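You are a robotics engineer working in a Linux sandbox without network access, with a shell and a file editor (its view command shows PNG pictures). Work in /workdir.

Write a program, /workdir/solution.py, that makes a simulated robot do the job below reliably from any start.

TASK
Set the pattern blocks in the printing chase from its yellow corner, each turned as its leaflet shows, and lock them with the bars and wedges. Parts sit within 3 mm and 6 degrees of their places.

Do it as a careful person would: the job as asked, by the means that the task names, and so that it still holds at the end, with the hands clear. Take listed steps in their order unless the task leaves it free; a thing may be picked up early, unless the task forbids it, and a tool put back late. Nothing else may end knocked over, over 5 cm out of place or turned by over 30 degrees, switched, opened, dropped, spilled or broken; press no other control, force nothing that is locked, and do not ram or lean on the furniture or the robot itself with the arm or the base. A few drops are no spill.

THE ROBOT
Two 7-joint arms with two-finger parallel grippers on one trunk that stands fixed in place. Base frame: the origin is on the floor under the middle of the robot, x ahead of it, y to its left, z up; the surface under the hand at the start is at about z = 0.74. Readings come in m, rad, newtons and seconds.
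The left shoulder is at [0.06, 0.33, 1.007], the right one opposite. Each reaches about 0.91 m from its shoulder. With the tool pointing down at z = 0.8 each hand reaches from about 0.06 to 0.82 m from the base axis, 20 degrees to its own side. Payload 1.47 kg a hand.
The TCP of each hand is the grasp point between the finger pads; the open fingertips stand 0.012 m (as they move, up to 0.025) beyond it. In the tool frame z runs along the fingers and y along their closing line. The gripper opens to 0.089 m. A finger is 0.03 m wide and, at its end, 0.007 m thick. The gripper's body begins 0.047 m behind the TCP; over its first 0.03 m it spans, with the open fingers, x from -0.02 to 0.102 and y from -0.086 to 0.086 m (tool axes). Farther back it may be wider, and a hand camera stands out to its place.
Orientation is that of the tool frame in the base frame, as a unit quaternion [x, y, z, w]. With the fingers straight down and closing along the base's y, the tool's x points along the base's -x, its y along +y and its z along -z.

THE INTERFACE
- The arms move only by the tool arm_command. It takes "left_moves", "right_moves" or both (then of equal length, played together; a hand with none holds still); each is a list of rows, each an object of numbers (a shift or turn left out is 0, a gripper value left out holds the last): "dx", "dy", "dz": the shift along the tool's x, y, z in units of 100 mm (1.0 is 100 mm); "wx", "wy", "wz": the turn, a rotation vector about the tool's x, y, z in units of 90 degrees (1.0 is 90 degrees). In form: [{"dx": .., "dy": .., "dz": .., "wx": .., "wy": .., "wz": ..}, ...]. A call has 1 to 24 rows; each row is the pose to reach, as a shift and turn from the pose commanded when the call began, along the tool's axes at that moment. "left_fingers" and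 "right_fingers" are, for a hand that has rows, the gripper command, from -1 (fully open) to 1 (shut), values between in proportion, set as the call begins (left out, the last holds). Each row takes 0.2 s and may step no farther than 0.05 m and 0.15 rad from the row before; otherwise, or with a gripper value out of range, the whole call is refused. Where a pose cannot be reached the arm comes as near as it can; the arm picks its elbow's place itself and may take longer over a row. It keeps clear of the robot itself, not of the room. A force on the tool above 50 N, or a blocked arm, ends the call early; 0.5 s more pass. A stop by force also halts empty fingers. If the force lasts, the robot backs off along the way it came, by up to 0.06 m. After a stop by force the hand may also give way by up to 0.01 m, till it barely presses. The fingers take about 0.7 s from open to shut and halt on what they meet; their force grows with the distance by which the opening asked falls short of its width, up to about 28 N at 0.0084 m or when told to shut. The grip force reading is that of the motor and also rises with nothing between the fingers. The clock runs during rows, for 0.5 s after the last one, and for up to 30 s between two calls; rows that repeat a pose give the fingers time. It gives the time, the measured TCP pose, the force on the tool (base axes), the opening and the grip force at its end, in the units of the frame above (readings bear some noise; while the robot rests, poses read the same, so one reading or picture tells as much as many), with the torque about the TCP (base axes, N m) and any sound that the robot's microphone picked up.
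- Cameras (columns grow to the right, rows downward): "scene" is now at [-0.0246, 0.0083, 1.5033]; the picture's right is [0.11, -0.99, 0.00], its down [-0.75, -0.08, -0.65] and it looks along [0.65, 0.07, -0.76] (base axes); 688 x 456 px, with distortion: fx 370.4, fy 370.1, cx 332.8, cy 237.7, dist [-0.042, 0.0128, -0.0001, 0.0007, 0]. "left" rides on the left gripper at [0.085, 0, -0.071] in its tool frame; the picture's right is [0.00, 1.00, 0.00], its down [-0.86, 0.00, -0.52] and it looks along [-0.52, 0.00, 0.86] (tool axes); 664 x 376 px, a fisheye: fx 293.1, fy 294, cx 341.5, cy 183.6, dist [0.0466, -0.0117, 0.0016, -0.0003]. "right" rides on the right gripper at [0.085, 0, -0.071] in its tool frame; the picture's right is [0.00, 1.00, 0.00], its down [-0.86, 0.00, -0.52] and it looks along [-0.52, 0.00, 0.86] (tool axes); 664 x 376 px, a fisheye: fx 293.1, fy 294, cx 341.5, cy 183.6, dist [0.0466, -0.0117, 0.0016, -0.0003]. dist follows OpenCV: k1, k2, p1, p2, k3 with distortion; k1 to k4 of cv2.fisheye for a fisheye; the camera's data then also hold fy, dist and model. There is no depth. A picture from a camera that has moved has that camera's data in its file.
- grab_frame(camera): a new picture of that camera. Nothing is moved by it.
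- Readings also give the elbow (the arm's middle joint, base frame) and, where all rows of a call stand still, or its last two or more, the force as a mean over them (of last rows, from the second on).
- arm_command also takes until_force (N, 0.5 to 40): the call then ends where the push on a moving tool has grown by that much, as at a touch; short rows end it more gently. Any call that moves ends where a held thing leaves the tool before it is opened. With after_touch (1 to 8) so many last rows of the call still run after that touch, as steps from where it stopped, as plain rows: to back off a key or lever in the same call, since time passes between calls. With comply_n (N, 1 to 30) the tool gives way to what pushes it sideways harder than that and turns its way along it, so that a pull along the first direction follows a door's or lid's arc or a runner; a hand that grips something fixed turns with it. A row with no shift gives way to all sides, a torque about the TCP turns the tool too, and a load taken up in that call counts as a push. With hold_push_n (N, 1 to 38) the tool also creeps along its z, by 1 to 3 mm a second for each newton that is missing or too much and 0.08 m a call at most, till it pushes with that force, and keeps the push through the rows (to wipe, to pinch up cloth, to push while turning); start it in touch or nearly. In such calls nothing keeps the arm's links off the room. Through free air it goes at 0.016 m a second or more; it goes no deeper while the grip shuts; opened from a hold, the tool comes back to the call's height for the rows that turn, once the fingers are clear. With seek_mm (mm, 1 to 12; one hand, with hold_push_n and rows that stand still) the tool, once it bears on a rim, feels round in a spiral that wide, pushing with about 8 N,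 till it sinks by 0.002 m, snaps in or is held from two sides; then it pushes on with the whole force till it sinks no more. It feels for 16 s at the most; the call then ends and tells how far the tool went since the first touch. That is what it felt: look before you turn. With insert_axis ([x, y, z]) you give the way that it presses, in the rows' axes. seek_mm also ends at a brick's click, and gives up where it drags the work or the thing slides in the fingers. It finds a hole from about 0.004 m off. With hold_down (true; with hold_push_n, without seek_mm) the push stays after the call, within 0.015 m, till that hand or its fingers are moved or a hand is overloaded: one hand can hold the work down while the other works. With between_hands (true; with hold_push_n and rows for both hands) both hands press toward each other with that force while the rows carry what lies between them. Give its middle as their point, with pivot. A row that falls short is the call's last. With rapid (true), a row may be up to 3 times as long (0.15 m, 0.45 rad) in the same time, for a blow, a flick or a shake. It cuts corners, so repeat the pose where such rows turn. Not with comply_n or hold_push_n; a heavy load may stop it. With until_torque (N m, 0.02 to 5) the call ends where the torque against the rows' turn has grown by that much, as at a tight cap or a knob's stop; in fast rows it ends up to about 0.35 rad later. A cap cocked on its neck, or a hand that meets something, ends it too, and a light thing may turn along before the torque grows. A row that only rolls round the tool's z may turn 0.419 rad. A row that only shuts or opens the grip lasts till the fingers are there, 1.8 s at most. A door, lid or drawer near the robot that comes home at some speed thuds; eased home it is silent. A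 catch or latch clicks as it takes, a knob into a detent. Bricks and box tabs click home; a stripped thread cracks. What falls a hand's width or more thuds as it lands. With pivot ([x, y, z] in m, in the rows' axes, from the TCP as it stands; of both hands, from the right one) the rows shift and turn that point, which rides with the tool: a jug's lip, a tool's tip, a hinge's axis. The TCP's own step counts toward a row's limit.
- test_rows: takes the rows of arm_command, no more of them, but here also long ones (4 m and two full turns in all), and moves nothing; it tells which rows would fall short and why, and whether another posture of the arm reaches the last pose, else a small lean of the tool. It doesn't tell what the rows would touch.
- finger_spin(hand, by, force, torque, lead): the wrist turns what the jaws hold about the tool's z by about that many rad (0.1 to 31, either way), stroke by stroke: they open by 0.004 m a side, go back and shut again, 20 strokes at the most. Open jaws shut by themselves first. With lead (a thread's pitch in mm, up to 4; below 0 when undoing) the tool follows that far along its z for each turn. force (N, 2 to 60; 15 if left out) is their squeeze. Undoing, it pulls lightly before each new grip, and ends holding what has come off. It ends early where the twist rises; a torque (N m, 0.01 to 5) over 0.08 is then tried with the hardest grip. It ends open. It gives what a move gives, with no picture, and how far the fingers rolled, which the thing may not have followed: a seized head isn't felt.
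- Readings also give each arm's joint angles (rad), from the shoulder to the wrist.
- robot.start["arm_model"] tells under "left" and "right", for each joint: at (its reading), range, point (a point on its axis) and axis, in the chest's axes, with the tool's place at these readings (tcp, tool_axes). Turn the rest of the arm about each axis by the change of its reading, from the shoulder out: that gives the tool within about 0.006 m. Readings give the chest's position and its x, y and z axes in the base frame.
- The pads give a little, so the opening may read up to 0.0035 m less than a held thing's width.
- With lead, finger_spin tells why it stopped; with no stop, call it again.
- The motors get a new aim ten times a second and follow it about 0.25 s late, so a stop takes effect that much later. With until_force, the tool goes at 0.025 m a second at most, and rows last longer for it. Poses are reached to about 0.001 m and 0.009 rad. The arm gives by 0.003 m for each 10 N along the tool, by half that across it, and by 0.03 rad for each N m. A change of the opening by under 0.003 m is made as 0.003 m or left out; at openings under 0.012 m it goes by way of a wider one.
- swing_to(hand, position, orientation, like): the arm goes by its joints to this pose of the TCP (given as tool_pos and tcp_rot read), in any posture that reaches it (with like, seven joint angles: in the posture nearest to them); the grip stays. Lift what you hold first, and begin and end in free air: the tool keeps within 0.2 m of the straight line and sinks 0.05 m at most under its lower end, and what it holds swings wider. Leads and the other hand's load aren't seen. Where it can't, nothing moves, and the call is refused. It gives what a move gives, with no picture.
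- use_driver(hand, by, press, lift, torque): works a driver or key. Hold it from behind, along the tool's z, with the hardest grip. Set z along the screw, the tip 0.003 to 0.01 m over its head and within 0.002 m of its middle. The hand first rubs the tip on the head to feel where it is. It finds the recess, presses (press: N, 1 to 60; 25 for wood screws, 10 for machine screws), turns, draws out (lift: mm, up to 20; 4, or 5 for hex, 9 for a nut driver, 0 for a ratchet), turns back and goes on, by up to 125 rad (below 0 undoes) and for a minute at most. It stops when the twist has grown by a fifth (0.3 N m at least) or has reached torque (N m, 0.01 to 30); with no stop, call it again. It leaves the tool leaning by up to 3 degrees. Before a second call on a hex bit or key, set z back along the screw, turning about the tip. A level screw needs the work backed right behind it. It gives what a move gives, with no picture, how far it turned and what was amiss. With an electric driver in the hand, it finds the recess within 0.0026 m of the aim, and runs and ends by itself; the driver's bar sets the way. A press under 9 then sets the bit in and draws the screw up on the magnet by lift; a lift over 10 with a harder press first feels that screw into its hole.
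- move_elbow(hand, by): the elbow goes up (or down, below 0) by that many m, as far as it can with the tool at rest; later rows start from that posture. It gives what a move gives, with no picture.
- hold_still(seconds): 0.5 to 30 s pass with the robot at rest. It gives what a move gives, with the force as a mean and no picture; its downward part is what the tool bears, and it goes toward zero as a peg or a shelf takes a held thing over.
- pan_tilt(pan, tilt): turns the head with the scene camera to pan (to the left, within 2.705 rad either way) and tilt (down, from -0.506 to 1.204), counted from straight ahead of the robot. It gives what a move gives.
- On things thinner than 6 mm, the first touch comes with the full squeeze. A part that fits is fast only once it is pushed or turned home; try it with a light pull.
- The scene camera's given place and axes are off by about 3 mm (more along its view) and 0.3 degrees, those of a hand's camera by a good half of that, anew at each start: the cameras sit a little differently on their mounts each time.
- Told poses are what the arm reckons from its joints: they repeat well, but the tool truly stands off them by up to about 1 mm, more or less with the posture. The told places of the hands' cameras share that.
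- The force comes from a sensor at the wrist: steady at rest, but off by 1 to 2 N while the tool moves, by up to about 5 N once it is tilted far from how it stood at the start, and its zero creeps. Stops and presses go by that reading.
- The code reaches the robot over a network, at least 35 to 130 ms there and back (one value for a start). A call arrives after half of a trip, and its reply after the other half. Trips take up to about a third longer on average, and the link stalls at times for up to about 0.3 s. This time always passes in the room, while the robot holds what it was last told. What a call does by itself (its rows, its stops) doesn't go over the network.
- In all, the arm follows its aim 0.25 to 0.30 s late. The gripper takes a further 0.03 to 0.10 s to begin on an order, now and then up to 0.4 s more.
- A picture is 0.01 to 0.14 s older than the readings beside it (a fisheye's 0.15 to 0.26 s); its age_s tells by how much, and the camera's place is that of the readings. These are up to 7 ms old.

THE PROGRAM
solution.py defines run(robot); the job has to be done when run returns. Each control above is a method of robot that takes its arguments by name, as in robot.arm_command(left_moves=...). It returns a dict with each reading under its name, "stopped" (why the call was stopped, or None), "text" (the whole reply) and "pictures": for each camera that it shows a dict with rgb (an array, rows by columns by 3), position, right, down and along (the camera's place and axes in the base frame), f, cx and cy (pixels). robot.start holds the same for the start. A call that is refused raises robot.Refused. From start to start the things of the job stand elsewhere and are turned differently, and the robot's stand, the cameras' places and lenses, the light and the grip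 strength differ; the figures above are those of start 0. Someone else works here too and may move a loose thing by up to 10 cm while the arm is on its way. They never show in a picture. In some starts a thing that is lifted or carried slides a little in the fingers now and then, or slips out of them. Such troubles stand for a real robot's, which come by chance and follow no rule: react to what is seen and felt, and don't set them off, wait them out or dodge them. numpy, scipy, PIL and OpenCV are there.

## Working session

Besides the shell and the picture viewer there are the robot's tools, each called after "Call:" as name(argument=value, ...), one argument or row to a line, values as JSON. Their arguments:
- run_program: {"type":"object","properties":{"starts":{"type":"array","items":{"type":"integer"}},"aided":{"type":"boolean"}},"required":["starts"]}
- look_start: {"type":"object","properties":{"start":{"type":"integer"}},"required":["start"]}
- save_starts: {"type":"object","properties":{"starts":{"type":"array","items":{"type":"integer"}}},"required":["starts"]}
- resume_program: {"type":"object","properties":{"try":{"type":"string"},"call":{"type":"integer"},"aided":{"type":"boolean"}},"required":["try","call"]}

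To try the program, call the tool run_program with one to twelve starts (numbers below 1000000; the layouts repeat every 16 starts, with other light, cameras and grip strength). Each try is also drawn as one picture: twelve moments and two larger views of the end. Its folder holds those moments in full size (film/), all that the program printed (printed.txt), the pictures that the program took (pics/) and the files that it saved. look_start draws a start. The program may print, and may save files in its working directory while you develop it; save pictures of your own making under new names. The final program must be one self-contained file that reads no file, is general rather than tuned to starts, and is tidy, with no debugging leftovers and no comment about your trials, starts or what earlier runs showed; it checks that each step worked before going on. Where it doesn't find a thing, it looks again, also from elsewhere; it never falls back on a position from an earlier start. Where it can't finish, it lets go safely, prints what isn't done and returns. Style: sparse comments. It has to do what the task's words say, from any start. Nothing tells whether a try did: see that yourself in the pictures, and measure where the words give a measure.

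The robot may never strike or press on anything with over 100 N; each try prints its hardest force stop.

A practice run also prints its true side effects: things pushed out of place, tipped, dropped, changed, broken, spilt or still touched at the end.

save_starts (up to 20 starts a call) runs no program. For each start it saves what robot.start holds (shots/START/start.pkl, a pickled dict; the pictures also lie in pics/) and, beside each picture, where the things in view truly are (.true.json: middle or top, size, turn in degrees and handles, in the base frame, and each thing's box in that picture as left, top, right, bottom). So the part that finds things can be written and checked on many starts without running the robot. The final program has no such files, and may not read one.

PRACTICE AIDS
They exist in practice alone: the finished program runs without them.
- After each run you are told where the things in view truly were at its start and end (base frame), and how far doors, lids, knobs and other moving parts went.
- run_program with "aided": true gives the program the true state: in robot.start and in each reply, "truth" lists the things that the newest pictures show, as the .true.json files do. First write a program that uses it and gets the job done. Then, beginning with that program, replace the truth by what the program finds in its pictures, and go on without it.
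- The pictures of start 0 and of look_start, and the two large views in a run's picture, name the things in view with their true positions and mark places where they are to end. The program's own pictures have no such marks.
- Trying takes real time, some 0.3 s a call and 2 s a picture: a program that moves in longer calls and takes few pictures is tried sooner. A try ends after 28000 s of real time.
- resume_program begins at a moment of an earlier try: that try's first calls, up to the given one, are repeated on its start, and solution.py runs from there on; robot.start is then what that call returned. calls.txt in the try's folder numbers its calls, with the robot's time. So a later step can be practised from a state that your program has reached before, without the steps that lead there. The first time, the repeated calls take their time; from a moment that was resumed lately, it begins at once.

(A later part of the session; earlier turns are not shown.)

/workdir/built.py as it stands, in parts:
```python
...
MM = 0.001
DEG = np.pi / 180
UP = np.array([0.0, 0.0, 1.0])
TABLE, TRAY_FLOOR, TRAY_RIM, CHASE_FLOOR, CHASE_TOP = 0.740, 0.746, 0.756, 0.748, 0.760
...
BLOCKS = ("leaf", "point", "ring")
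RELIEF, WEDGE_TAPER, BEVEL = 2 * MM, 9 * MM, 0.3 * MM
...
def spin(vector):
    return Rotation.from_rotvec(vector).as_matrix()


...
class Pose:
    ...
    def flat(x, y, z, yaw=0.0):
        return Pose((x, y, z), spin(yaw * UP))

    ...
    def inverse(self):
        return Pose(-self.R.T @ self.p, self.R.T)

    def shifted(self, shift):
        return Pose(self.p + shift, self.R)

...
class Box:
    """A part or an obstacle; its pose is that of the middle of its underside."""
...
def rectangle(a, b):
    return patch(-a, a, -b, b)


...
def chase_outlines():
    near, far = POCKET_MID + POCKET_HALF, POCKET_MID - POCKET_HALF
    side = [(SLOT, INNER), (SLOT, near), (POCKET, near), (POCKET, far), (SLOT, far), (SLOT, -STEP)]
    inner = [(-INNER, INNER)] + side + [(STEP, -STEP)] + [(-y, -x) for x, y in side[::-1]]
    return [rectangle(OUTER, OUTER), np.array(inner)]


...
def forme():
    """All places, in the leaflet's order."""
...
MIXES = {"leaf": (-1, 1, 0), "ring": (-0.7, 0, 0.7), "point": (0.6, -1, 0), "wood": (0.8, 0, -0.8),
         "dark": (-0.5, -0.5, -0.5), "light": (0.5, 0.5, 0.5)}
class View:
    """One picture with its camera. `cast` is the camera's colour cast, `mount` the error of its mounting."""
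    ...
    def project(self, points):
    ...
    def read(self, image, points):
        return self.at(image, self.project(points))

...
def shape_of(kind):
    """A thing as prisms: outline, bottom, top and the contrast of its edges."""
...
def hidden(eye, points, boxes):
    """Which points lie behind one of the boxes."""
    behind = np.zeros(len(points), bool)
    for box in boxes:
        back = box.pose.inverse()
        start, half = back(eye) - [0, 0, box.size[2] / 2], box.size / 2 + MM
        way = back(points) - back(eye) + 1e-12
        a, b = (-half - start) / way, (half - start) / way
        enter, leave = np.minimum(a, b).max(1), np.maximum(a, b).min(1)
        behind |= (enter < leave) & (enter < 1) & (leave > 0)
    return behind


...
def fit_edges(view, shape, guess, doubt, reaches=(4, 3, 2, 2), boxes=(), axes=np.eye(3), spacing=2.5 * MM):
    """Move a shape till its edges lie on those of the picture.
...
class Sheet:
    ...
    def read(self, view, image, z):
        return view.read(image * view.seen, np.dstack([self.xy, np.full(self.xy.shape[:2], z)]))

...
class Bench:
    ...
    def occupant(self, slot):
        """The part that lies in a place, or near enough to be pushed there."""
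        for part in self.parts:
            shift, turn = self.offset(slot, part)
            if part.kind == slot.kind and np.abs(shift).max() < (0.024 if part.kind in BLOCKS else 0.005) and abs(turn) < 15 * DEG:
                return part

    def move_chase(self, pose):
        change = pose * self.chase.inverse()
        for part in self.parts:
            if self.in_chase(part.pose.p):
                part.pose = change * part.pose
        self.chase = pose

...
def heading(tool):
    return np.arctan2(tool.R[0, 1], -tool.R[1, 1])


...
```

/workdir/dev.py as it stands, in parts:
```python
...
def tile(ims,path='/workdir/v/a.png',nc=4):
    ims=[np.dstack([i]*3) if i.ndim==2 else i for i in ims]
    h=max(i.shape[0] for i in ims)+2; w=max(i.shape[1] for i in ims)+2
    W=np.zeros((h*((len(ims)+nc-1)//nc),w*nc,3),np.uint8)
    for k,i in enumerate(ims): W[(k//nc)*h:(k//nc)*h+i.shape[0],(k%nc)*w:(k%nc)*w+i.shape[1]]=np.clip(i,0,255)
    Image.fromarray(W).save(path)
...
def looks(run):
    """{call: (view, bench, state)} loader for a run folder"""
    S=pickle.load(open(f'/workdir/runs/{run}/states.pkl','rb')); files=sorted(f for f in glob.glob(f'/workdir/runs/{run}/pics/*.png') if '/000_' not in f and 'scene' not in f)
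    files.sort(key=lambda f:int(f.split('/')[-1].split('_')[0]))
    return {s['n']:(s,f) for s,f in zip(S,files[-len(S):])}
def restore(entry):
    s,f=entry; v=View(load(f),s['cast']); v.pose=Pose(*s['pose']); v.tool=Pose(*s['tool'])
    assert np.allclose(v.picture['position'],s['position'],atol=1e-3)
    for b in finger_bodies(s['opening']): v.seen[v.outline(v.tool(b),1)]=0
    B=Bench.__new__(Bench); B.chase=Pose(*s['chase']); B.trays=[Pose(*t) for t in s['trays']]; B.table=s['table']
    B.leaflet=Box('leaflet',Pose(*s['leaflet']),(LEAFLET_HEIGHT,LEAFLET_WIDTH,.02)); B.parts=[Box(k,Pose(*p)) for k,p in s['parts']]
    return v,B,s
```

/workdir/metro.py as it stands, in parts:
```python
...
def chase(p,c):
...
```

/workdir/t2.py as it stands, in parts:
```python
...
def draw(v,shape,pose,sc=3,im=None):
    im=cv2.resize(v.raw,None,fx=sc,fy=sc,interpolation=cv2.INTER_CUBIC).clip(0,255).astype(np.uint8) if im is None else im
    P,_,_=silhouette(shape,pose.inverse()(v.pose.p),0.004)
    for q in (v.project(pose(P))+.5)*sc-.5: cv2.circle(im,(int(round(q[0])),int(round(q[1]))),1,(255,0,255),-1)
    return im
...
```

View /workdir/v/a.png

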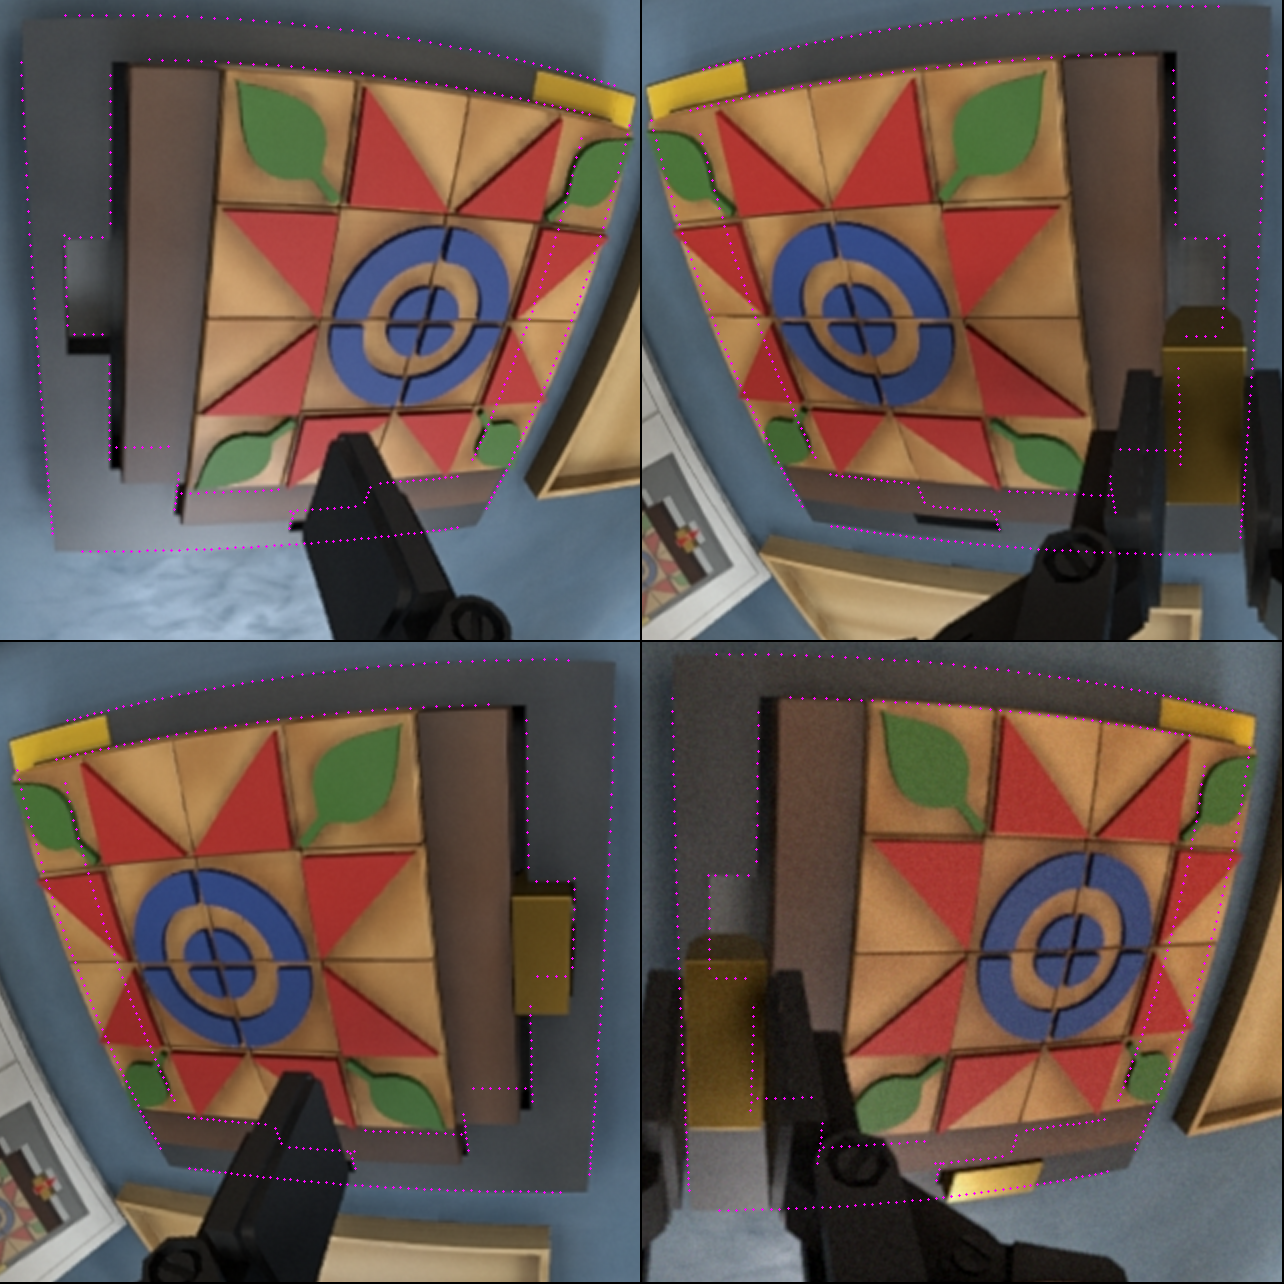

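```bash
cd /workdir && python3 - <<'E'
def sub(p,a,b,n=1):
    p='/workdir/'+p; s=open(p).read(); assert a in s,(p,a); open(p,'w').write(s.replace(a,b,n))
sub('src/c_fit.py','''        start, half = back(eye) - [0, 0, box.size[2] / 2], box.size / 2 + MM
''','''        half = box.size / 2 + [MM, MM, -RELIEF / 2]
        start = back(eye) - [0, 0, half[2]]
''')
E
cat > t17.py <<'E'
from dev import *
import built
from multiprocessing import Pool
S=forme(); outer,inner=chase_outlines(); T=CHASE_TOP-TABLE; F=CHASE_FLOOR-TABLE
built.MIXES['iron']=(0.4,-0.4,-1.0)
_m=View.match
View.match=lambda s,k: np.ones_like(s.red) if k=='any' else _m(s,k)
def motifs(slots):
    return [(s.pose(np.c_[o,np.zeros(len(o))])[:,:2],F+b,F+t,c) for s in slots for o,b,t,c in shape_of(s.kind)]
def one(run):
    L=looks(run); rows=[]
    for n in list(L)[5::2]:
        v,B,s=restore(L[n])
        if np.linalg.norm((v.tool.p-B.chase.p)[:2])>0.13 or v.tool.p[2]>0.88: continue
        occ=[sl for sl in S[:16] if B.occupant(sl)]; held=[Box(s['held'],v.tool*Pose(*s['grip']).inverse())] if s['held'] else []
        r=[len(occ),s['side']=='left']
        for shape in (shape_of('chase'),[(outer,0,T,'iron'),(inner,F,T,'dark')],[(outer,0,T,'iron'),(inner,F,T,'any')],[(outer,0,T,'iron'),(inner,F,T,'any')]+motifs(occ[:-1])):
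            g=Pose.flat(*B.chase.p[:2],TABLE,B.chase.yaw)
            pose,sup,vis=fit_edges(v,shape,g,(3*MM,3*MM,1.5*MM,0,0,2*DEG),(6,4,3,2,2),B.parts+held,spacing=3*MM)
            r+=[*(pose.p*1000),pose.yaw/DEG%360,sup]
        rows.append(r)
    a=np.array(rows); out=[]
    for k in range(4):
        b=a[:,2+5*k:7+5*k]; d=b[:,:4]-np.median(b[:,:4],0)
        out.append(f"{run} v{k} n{len(a)} sd {d.std(0)} max {np.abs(d).max(0)} z {np.median(b[:,2]):.1f} sup min {b[:,4].min():.2f} med {np.median(b[:,4]):.2f}")
    return '\n'.join(out)
if __name__=='__main__':
    with Pool(2) as p: print(*p.map(one,[f'008_start{i}' for i in (0,2,3,4)]),sep='\n')
E
OMP_NUM_THREADS=1 python3 t17.py
```

```text
008_start0 v0 n25 sd [0.35 2.94 0.31 0.08] max [ 0.9  10.56  0.86  0.29] z 739.4 sup min 0.21 med 0.84
008_start0 v1 n25 sd [0.37 2.94 0.34 0.09] max [ 0.85 10.52  0.87  0.23] z 739.4 sup min 0.32 med 0.87
008_start0 v2 n25 sd [0.38 2.93 0.34 0.08] max [ 0.88 10.47  0.87  0.18] z 739.4 sup min 0.37 med 0.95
008_start0 v3 n25 sd [0.35 0.68 0.37 0.06] max [0.84 1.14 0.88 0.22] z 739.4 sup min 0.73 med 0.90
008_start2 v0 n23 sd [0.52 2.79 0.28 0.11] max [0.91 9.8  0.63 0.33] z 739.9 sup min 0.28 med 0.86
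008_start2 v1 n23 sd [0.46 2.82 0.26 0.09] max [0.9  9.67 0.47 0.19] z 740.0 sup min 0.34 med 0.93
008_start2 v2 n23 sd [0.44 2.76 0.27 0.1 ] max [0.94 9.68 0.5  0.23] z 740.0 sup min 0.39 med 0.95
008_start2 v3 n23 sd [0.48 2.1  0.34 0.07] max [1.   7.26 0.99 0.17] z 739.8 sup min 0.22 med 0.86
008_start3 v0 n27 sd [10.95  0.48  0.35  0.4 ] max [43.64  1.07  0.85  1.61] z 739.8 sup min 0.37 med 0.76
008_start3 v1 n27 sd [10.86  0.56  0.31  0.38] max [42.87  1.63  0.76  1.59] z 739.8 sup min 0.33 med 0.85
008_start3 v2 n27 sd [11.85  0.52  0.32  0.35] max [50.1   1.15  0.74  1.39] z 739.8 sup min 0.40 med 0.86
008_start3 v3 n27 sd [11.84  0.57  0.28  0.35] max [50.07  1.73  0.66  1.39] z 739.7 sup min 0.17 med 0.83
008_start4 v0 n25 sd [1.09 2.87 0.34 0.11] max [3.13 9.67 0.75 0.38] z 740.0 sup min 0.38 med 0.79
008_start4 v1 n25 sd [1.04 2.93 0.33 0.08] max [2.81 9.83 0.71 0.17] z 740.1 sup min 0.46 med 0.86
008_start4 v2 n25 sd [1.03 2.67 0.33 0.09] max [2.77 9.79 0.67 0.19] z 740.1 sup min 0.50 med 0.88
008_start4 v3 n25 sd [0.86 1.83 0.38 0.06] max [1.99 6.89 0.87 0.14] z 740.1 sup min 0.23 med 0.85
```

```bash
cd /workdir && python3 - <<'E'
s=open('t17.py').read()
s=s.replace("    for n in list(L)[5::2]:\n        v,B,s=restore(L[n])\n","    C0=Pose(*L[list(L)[3]][0]['chase']); rng=np.random.default_rng(0)\n    for n in list(L)[5::2]:\n        v,B,s=restore(L[n]); occ=[sl for sl in S if B.occupant(sl)]; B.chase=C0; B.parts=[Box(sl.kind,C0*sl.pose) for sl in occ]; B.move_chase(C0.shifted(np.r_[rng.normal(0,1.2*MM,2),0]))\n")
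open('t17.py','w').write(s)
E
OMP_NUM_THREADS=1 python3 t17.py; grep -h "chase True" runs/008_start3/log.txt | awk -F'moved' '{split($2,a,/[(,)]/); if (a[2]^2+a[3]^2>9) print}' | cut -c1-120 | head
```

```text
008_start0 v0 n25 sd [0.41 0.85 0.32 0.14] max [1.18 2.06 0.75 0.65] z 739.3 sup min 0.20 med 0.84
008_start0 v1 n25 sd [0.43 0.76 0.35 0.13] max [1.23 1.27 0.88 0.57] z 739.4 sup min 0.30 med 0.88
008_start0 v2 n25 sd [0.37 0.72 0.35 0.07] max [0.84 1.29 0.88 0.2 ] z 739.4 sup min 0.45 med 0.93
008_start0 v3 n25 sd [0.35 0.68 0.33 0.07] max [0.86 1.15 0.75 0.23] z 739.4 sup min 0.71 med 0.88
008_start2 v0 n23 sd [0.5  1.43 0.27 0.08] max [0.97 4.04 0.63 0.16] z 739.9 sup min 0.23 med 0.82
008_start2 v1 n23 sd [0.45 1.29 0.25 0.08] max [0.88 4.39 0.45 0.22] z 739.9 sup min 0.31 med 0.91
008_start2 v2 n23 sd [0.45 1.02 0.26 0.09] max [0.94 4.31 0.53 0.22] z 739.9 sup min 0.37 med 0.91
008_start2 v3 n23 sd [0.51 0.51 0.27 0.06] max [0.96 1.01 0.68 0.13] z 739.8 sup min 0.76 med 0.84
008_start3 v0 n27 sd [0.53 1.22 0.8  0.16] max [1.05 4.86 3.57 0.65] z 739.8 sup min 0.36 med 0.75
008_start3 v1 n27 sd [0.48 0.77 0.34 0.09] max [0.97 3.3  0.94 0.25] z 739.8 sup min 0.45 med 0.85
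008_start3 v2 n27 sd [0.48 0.76 0.34 0.07] max [0.99 3.38 0.93 0.18] z 739.8 sup min 0.52 med 0.86
008_start3 v3 n27 sd [0.46 0.76 0.27 0.05] max [0.98 3.23 0.81 0.11] z 739.7 sup min 0.57 med 0.83
008_start4 v0 n25 sd [0.67 0.87 0.35 0.22] max [1.67 3.9  0.68 0.94] z 740.1 sup min 0.34 med 0.78
008_start4 v1 n25 sd [0.65 0.97 0.38 0.09] max [1.55 3.99 0.93 0.18] z 740.0 sup min 0.50 med 0.86
008_start4 v2 n25 sd [0.69 0.38 0.34 0.08] max [1.44 0.9  0.62 0.19] z 740.1 sup min 0.60 med 0.88
008_start4 v3 n25 sd [0.69 0.41 0.33 0.05] max [1.37 0.78 0.72 0.12] z 740.1 sup min 0.71 med 0.85
[7 16]   chase True (704.1,21.4,740.0)y-92.0 moved (-9.2,-3.0,-0.0) fit (0.78,0.98)
[475 878]   chase True (724.4,8.9,740.3)y-90.0 moved (19.2,-11.5,1.4) fit (0.58,0.35)
[475 878]   chase True (724.4,8.9,740.3)y-90.0 moved (19.2,-11.5,1.4) fit (0.58,0.35)
[489 902]   chase True (728.5,20.3,739.5)y-91.9 moved (4.2,11.4,-0.8) fit (0.50,0.50)
[530 978]   chase True (737.1,20.3,740.4)y-91.7 moved (7.5,0.3,1.5) fit (0.51,0.42)
[568 1052]   chase True (748.4,21.7,743.4)y-91.9 moved (11.4,0.3,1.1) fit (0.56,0.43)
[568 1052]   chase True (748.4,21.7,743.4)y-91.9 moved (11.4,0.3,1.1) fit (0.56,0.43)
[576 1069]   chase True (729.8,40.8,748.0)y-90.7 moved (-18.6,19.1,4.6) fit (0.58,0.35)
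[576 1069]   chase True (729.8,40.8,748.0)y-90.7 moved (-18.6,19.1,4.6) fit (0.58,0.35)
[590 1094]   chase True (729.0,24.8,748.1)y-91.9 moved (-0.8,-16.0,0.1) fit (0.61,0.24)
```

```bash
cd /workdir && cat > lg.sh <<'E'
#!/bin/bash
# lg.sh run from to [pattern to drop]
awk -v a=$2 -v b=$3 '{n=substr($1,2)+0; if (n>=a && n<=b) print}' /workdir/runs/$1/log.txt | grep -v "${4:-parts }" | sed 's/   */ /g; s/ cpu [0-9.]*//; s/^\[\([0-9]*\) [0-9]*\]/\1/' | cut -c1-${5:-150}
E
chmod +x lg.sh; ./lg.sh 008_start1 33 43; echo; ./lg.sh 008_start1 238 247 "parts " 220; echo; ./lg.sh 008_start3 36 80; echo; ./lg.sh 008_start5 412 432 "parts \|forme"
```

```text
35 same (-0.8,-0.9,0.0) 0.1 true-est (0.9,0.2,0.0)
37 feel r g4 short 0.0 err (0.1,-0.5,0.2) F (0.1,-0.3,0.2) op 44.8 
38 fingers 0 -> 36.0 F (-0.5,-0.6,0.3)
41 grip point shift (3.2,-0.6,-2.2) turn (0.0,1.6,-0.0) fit (0.95,0.71)
41 chase True (602.5,65.0,739.2)y165.6 moved (-1.3,-0.4,-0.0) fit (0.88,0.53)
43 feel r g4 short 3.5 err (0.0,0.3,3.5) F (-0.7,-0.4,1.0) op 36.0 STOP
43 !! Trouble in put the point met something on its way
43 RECOVER at (603.6,-16.3,790.7) point

239 chase True (604.2,65.4,739.8)y165.8 moved (0.1,0.1,0.3) fit (0.77,0.53)
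239 forme -0.4,0.8,0? 0.4,0.2,-0 -0.6,-0.6,-0? 1.4,0.1,2? -0.4,0.6,-0 -0.2,0.6,1 0.9,0.5,-1 0.1,-0.7,2? -0.3,-0.0,-0 0.1,0.2,-0
239 PLAN ring block 3,3 right direct score 3.25 of 1 (650.4,-262.0,746.0)y177.8 head 88 tilt 20
242 same (0.6,-0.7,0.0) 0.3 true-est (1.0,0.7,0.0)
244 feel r g4 short 0.0 err (-0.3,0.3,-0.1) F (-0.3,-0.2,0.3) op 45.2 
245 fingers 0 -> 36.0 F (-0.5,-0.3,0.2)
247 . arm_command ['right hand out of reach, approached as far as the arm can: row 20 (row 20: joint 1 at its end (1 is at the shoulder); short by 0.0']
247 !! Trouble in move the right hand could not reach
247 RECOVER at (599.0,73.5,840.6) ring

37 feel l g4 short 0.0 err (0.2,-0.2,-0.2) F (0.4,0.6,0.6) op 45.1 
38 fingers 0 -> 35.9 F (0.1,0.7,0.3)
41 grip point shift (0.5,0.1,-0.4) turn (0.0,-0.8,-0.0) fit (1.00,0.71)
41 chase True (704.9,21.7,740.3)y-92.0 moved (0.8,0.1,0.6) fit (0.91,0.47)
43 feel l g4 short 0.0 err (-0.1,1.2,0.7) F (0.2,0.8,0.2) op 35.9 
44 feel l g2.5 short 1.7 err (-1.1,0.5,1.2) F (-0.1,0.6,0.1) op 35.9 STOP
45 fingers 41 -> 40.7 F (0.1,0.8,0.2)
46 push 16.3 (0.0,1.0,0.0)
48 feel l g4 short 0.0 err (0.5,0.0,0.4) F (0.9,1.5,0.2) op 0.0 
49 feel l g3 short 0.0 err (-0.5,-1.7,0.3) F (0.5,-0.8,0.4) op 0.0 
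52 chase True (704.8,21.7,740.5)y-91.8 moved (-0.2,0.0,0.2) fit (0.70,0.31)
52 forme -1.2,1.2,-0? 4.3,0.1,-1
52 push 4.3 (0.0,1.0,0.0)
54 feel l g4 short 0.0 err (0.5,-0.0,0.2) F (0.5,0.8,0.5) op 0.0 
55 feel l g3 short 0.0 err (-0.2,-1.5,1.3) F (0.9,-1.7,0.6) op 0.0 
58 chase True (705.1,21.7,740.0)y-92.2 moved (0.3,0.0,-0.5) fit (0.67,0.32)
58 forme -1.2,1.2,-0? 6.5,-1.4,1
58 push 6.5 (0.0,1.0,0.0)
60 feel l g4 short 0.0 err (0.1,-0.3,0.3) F (0.7,1.0,0.7) op 0.0 
61 feel l g3 short 0.0 err (-0.3,-1.3,0.6) F (0.5,-0.5,1.0) op 0.0 
64 chase True (704.8,21.7,740.1)y-91.9 moved (-0.3,0.0,0.1) fit (0.66,0.34)
64 forme -1.2,1.2,-0? 4.7,-1.0,-1
64 push 4.7 (0.0,1.0,0.0)
66 feel l g4 short 0.0 err (0.4,-0.3,0.2) F (0.4,0.5,0.2) op 0.0 
67 feel l g3 short 0.0 err (-0.2,-0.9,0.5) F (0.6,-1.8,0.5) op 0.0 
70 chase True (704.7,21.5,740.3)y-92.0 moved (-0.1,-0.2,0.2) fit (0.66,0.33)
70 forme -1.2,1.2,-0? 6.1,-1.9,-1
70 !! Trouble in fill the point block 1,2 does not close up
70 RECOVER at (773.5,31.3,856.5) None
73 chase True (704.4,21.5,740.3)y-91.9 moved (-0.3,0.0,0.0) fit (0.81,0.83)
75 chase True (704.7,21.9,740.8)y-91.9 moved (0.3,0.3,0.5) fit (0.71,0.51)
75 push 6.2 (0.0,1.0,0.0)
77 feel l g4 short 0.0 err (-0.3,0.4,-1.1) F (0.1,1.5,0.5) op 0.0 
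78 feel l g3 short 1.9 err (-0.9,-1.7,0.1) F (0.3,-0.3,0.4) op 0.0 STOP

413 feel l g4 short 0.0 err (0.3,0.3,-0.1) F (0.1,0.7,0.3) op 25.6 
414 fingers 0 -> 17.2 F (0.4,0.6,0.8)
417 grip wedge shift (0.8,0.0,0.3) turn (-0.0,-0.7,-0.0) fit (1.00,0.32)
417 chase True (622.6,56.1,739.5)y-88.9 moved (1.1,0.0,-0.0) fit (0.55,0.12)
419 feel l g4 short 0.0 err (0.1,0.1,-0.8) F (0.2,0.7,-0.6) op 17.2 
420 feel l g2.5 short 1.1 err (-1.0,-0.4,-0.4) F (-1.1,0.6,-0.1) op 17.2 STOP
421 feel l g5 short 0.0 err (-0.5,0.2,0.1) F (-0.2,0.5,-0.6) op 17.2 
422 feel l g2.5 short 4.3 err (-0.4,4.3,0.2) F (-0.8,0.3,-0.5) op 16.8 STOP
423 feel l g6 short 5.3 err (0.0,-2.4,4.7) F (-2.8,2.1,2.9) op 16.8 STOP
424 fingers 22 -> 22.4 F (0.0,0.5,0.7)
427 chase True (622.9,55.8,740.3)y-88.7 moved (0.2,-0.2,0.8) fit (0.69,0.37)
429 feel l g4 short 14.4 err (-0.1,-0.2,14.4) F (-0.3,0.9,1.3) op 0.0 STOP
430 feel l g30 short 24.9 err (2.1,-0.5,24.8) F (-0.3,1.0,1.6) op 0.0 STOP
432 press height 10.2
432 !! Trouble in fill the second wedge does not go down
432 RECOVER at (539.4,74.7,823.0) None
```

```bash
cd /workdir && cat > t18.py <<'E'
from dev import *
from t2 import draw
ims=[]; W=int(sys.argv[1])
for a in sys.argv[2:]:
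    run,n=a.split(':'); L=looks(run); n=int(n); keys=list(L); v,B,s=restore(L[n]); _,B,s2=restore(L[keys[min(keys.index(n)+1,len(keys)-1)]])
    im=draw(v,shape_of('chase'),B.chase,2)
    for p in B.parts: im=draw(v,shape_of(p.kind),p.pose,2,im)
    if s['held']: im=draw(v,shape_of(s['held']),v.tool*Pose(*s['grip']).inverse(),2,im)
    c=(v.project(v.tool([0,0,.04]))*2).astype(int); x0=np.clip(c[0]-W//2,0,1328-W); y0=np.clip(c[1]-W//2,0,752-W)
    ims.append(im[y0:y0+W,x0:x0+W])
tile(ims,nc=1300//W)
E
python3 t18.py 420 008_start1:41 008_start3:52 008_start3:64 008_start5:417 008_start5:427 008_start5:435
```

```text
(no output)
```

View /workdir/v/a.png

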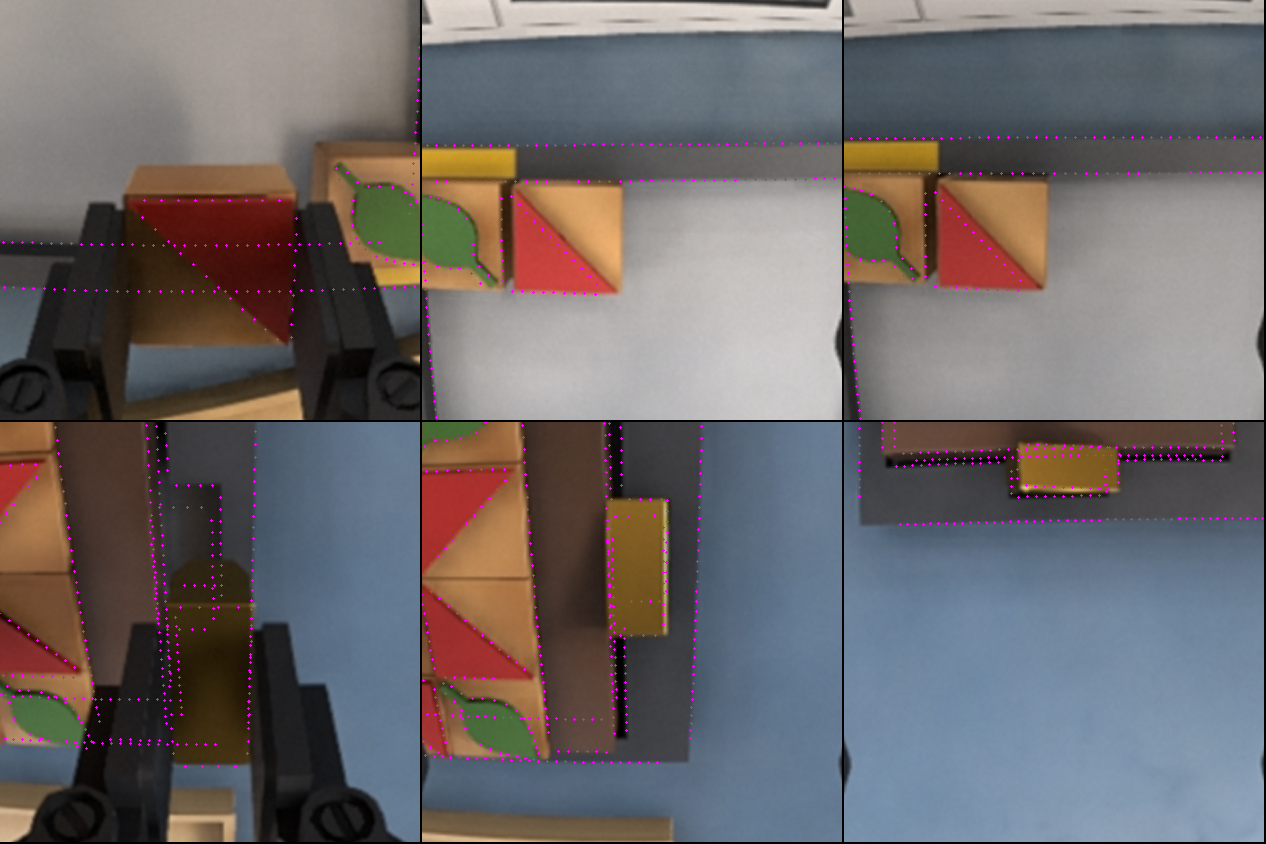

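```bash
cd /workdir && for n in $(grep STOPPED runs/008_start4/log.txt | sed 's/^\[\([0-9]*\).*/\1/'); do ./lg.sh 008_start4 $((n-7)) $((n+12)) "feel\|forme\|chase\|!!\|fingers" 125; echo; done; grep -h " grip " runs/008_start*/log.txt | awk '{gsub(/[(),]/," "); if ($6^2+$8^2>4 || $11^2>9) print}' | cut -c1-110; grep -rl test_rows runs/*/solution.py *.py
```

```text
52 parts 48422 sure 1
52 PLAN point block 1,3 right direct score 3.31 of 7 (572.6,-311.7,746.0)y-0.1 head 90 tilt 20
54 parts 48422 sure 4
54 same (-0.3,0.4,0.0) 0.1 true-est (-0.3,-0.7,0.0)
59 STOPPED stopped in row 8 (right hand): the held thing left the tool; the commanded pose is now the measured one
59 RECOVER at (573.8,-248.0,840.4) point
62 parts 48422 sure 5
64 parts 48422 sure 9
64 PLAN point block 1,3 right direct score 3.72 of 7 (644.7,-315.8,746.0)y-91.9 head -2 tilt 20
66 parts 48422 sure 6
66 same (0.5,0.2,0.0) -0.1 true-est (-0.2,-0.4,0.0)

130 parts 48422 sure 2
130 PLAN ring block 2,2 right direct score 3.35 of 4 (721.4,-254.0,746.0)y-92.3 head -2 tilt 20
132 parts 48422 sure 4
132 same (-0.4,-0.2,0.0) -0.7 true-est (0.1,0.2,0.0)
136 STOPPED stopped in row 3 (right hand): the held thing left the tool; the commanded pose is now the measured one
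136 RECOVER at (711.9,-254.5,840.5) ring
139 parts 48422 sure 5
141 parts 48422 sure 3
141 PLAN ring block 2,2 right direct score 3.50 of 4 (721.2,-254.5,746.0)y-92.5 head -3 tilt 20
143 parts 48422 sure 3
143 same (-0.3,-0.1,0.0) -0.6 true-est (0.1,0.5,0.0)

288 parts 48422 sure 2
288 same (0.4,0.6,0.0) -0.7 true-est (-1.0,-1.0,0.0)
293 STOPPED stopped in row 7 (left hand): the held thing left the tool; the commanded pose is now the measured one
293 RECOVER at (626.0,139.5,840.7) leaf
296 parts 48422 sure 13
298 parts 48422 sure 12
298 PLAN leaf block 4,1 left direct score 3.20 of 2 (612.5,191.8,746.0)y-5.2 head -5 tilt 20
300 parts 48422 sure 4
300 same (0.5,0.1,0.0) -0.6 true-est (-1.0,-0.9,0.0)

[141 260]   grip ring shift  -0.9 0.3 2.2  turn  0.0 0.1 0.0  fit  1.00 0.89  cpu 0.0
[279 509]   grip point shift  1.4 0.1 1.8  turn  0.0 -0.7 0.0  fit  1.00 0.71  cpu 0.0
[319 582]   grip leaf shift  -0.1 0.2 2.1  turn  0.0 -0.4 -0.0  fit  0.96 1.00  cpu 0.0
[426 765]   grip wedge shift  -2.9 -0.1 4.9  turn  0.0 -2.9 -0.0  fit  0.96 0.31  cpu 0.2
[41 84]   grip point shift  3.2 -0.6 -2.2  turn  0.0 1.6 -0.0  fit  0.95 0.71  cpu 0.2
[142 268]   grip ring shift  -1.0 0.2 2.2  turn  0.0 1.3 0.0  fit  0.99 0.84  cpu 0.0
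[340 634]   grip ring shift  0.4 -0.3 2.1  turn  0.0 -0.3 -0.0  fit  0.92 0.88  cpu 0.0
[24 54]   grip leaf shift  -2.8 0.3 7.9  turn  0.0 -10.4 -0.0  fit  0.93 1.00  cpu 0.3
[264 494]   grip leaf shift  -2.2 -0.2 0.1  turn  0.0 1.6 0.0  fit  0.87 1.00  cpu 0.0
[374 691]   grip bar shift  -0.0 0.2 2.9  turn  -0.0 -2.6 -0.0  fit  0.70 0.67  cpu 0.5
[402 741]   grip bar shift  0.9 -0.3 -4.2  turn  -0.0 3.4 -0.0  fit  0.70 0.73  cpu 0.4
[405 746]   grip bar shift  -0.2 0.5 3.1  turn  0.0 -2.5 0.0  fit  0.77 0.75  cpu 0.0
[80 149]   grip leaf shift  -0.4 0.3 2.1  turn  0.0 0.6 0.0  fit  0.93 1.00  cpu 0.0
[136 249]   grip ring shift  -1.6 0.1 1.4  turn  0.0 1.3 -0.0  fit  0.95 0.83  cpu 0.0
[194 354]   grip ring shift  -1.3 0.5 5.4  turn  0.0 -4.6 0.0  fit  0.95 0.93  cpu 0.4
```

```bash
cd /workdir && cat > t19.py <<'E'
from dev import *
import built
from multiprocessing import Pool
_m=View.match
View.match=lambda s,k: np.ones_like(s.red) if k=='any' else _m(s,k)
def one(run):
    L=looks(run); rows=[]
    for n in L:
        if L[n][0]['held'] not in BLOCKS: continue
        v,B,s=restore(L[n]); k=s['held']; e=v.tool*Pose(*s['grip']).inverse(); r=[]
        if e.lean>0.05: continue
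        top=rectangle(.0177,.0177); axes=spin(heading(v.tool)*UP)
        for shape in (shape_of(k),shape_of(k)+[(top,0,.026,'wood')],shape_of(k)+[(top,0,.0257,'any')],shape_of(k)+[(top,0.0003,.0257,'any'),(top,.0257,.0257,'any')]):
            pose,sup,vis=fit_edges(v,shape,e,(2*MM,.5*MM,2*MM,0,3*DEG,0),axes=axes,spacing=1.5*MM)
            r+=[*((Box(k,pose).centre-Box(k,e).centre)@axes*1000)[[0,2]],Rotation.from_matrix(pose.R@e.R.T).as_rotvec()@axes[:,1]/DEG,sup]
        rows.append([BLOCKS.index(k)]+r)
    return np.array(rows)
if __name__=='__main__':
    with Pool(2) as p: a=np.vstack(p.map(one,[f'008_start{i}' for i in range(6)]))
    for kind in range(3):
      for k in range(4):
        b=a[a[:,0]==kind][:,1+4*k:5+4*k]; print(BLOCKS[kind],k,len(b),'med',np.median(b,0),'iqr/1.35',(np.percentile(b,75,0)-np.percentile(b,25,0))/1.35,'p5',np.percentile(b,5,0),'p95',np.percentile(b,95,0))
E
OMP_NUM_THREADS=1 python3 t19.py
```

```text
leaf 0 22 med [-0.19 -1.02 -0.18  0.96] iqr/1.35 [0.54 0.61 0.57 0.03] p5 [-1.2  -2.62 -1.32  0.82] p95 [ 0.38 -0.22  0.53  1.  ]
leaf 1 22 med [-0.73 -2.45 -0.34  0.96] iqr/1.35 [0.72 0.64 0.83 0.04] p5 [-2.06 -4.37 -1.14  0.84] p95 [ 0.29 -1.51  2.45  0.99]
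leaf 2 22 med [-0.68 -2.23 -0.34  0.96] iqr/1.35 [0.66 0.63 0.9  0.02] p5 [-2.01 -4.25 -1.27  0.89] p95 [ 0.51 -1.2   2.36  0.99]
leaf 3 22 med [-0.55 -1.88 -0.35  0.92] iqr/1.35 [0.85 0.71 0.7  0.03] p5 [-1.92 -4.6  -0.94  0.79] p95 [ 0.48 -1.2   3.61  0.98]
point 0 47 med [ 0.11 -0.01  0.11  1.  ] iqr/1.35 [0.45 0.39 0.61 0.01] p5 [-0.54 -0.44 -1.13  0.85] p95 [0.89 0.73 0.97 1.  ]
point 1 47 med [-0.47 -1.5   0.34  0.97] iqr/1.35 [0.63 1.29 1.14 0.05] p5 [-1.47 -3.65 -0.55  0.81] p95 [0.24 0.48 2.95 1.  ]
point 2 47 med [-0.33 -1.2   0.45  0.97] iqr/1.35 [0.64 1.67 1.24 0.04] p5 [-1.65 -3.4  -0.74  0.8 ] p95 [0.38 0.76 3.03 1.  ]
point 3 47 med [-0.39 -1.36 -0.26  0.92] iqr/1.35 [0.54 1.72 0.43 0.09] p5 [-1.74 -3.89 -0.93  0.8 ] p95 [0.37 0.95 1.26 0.99]
ring 0 29 med [-0.37 -2.05  0.18  0.97] iqr/1.35 [0.48 0.5  0.86 0.03] p5 [-1.08 -3.06 -1.29  0.91] p95 [ 0.28 -1.16  1.58  1.  ]
ring 1 29 med [-0.53 -2.62 -0.47  0.88] iqr/1.35 [0.63 0.95 0.91 0.04] p5 [-1.33 -4.4  -1.47  0.83] p95 [ 0.29 -1.26  2.    0.96]
ring 2 29 med [-0.54 -2.63 -0.52  0.91] iqr/1.35 [0.52 0.77 0.86 0.07] p5 [-1.27 -4.3  -1.59  0.82] p95 [ 0.33 -1.62  2.05  0.98]
ring 3 29 med [-0.67 -3.17 -1.28  0.86] iqr/1.35 [0.57 1.09 1.76 0.06] p5 [-1.73 -5.36 -3.13  0.73] p95 [0.01 0.17 0.68 0.91]
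```

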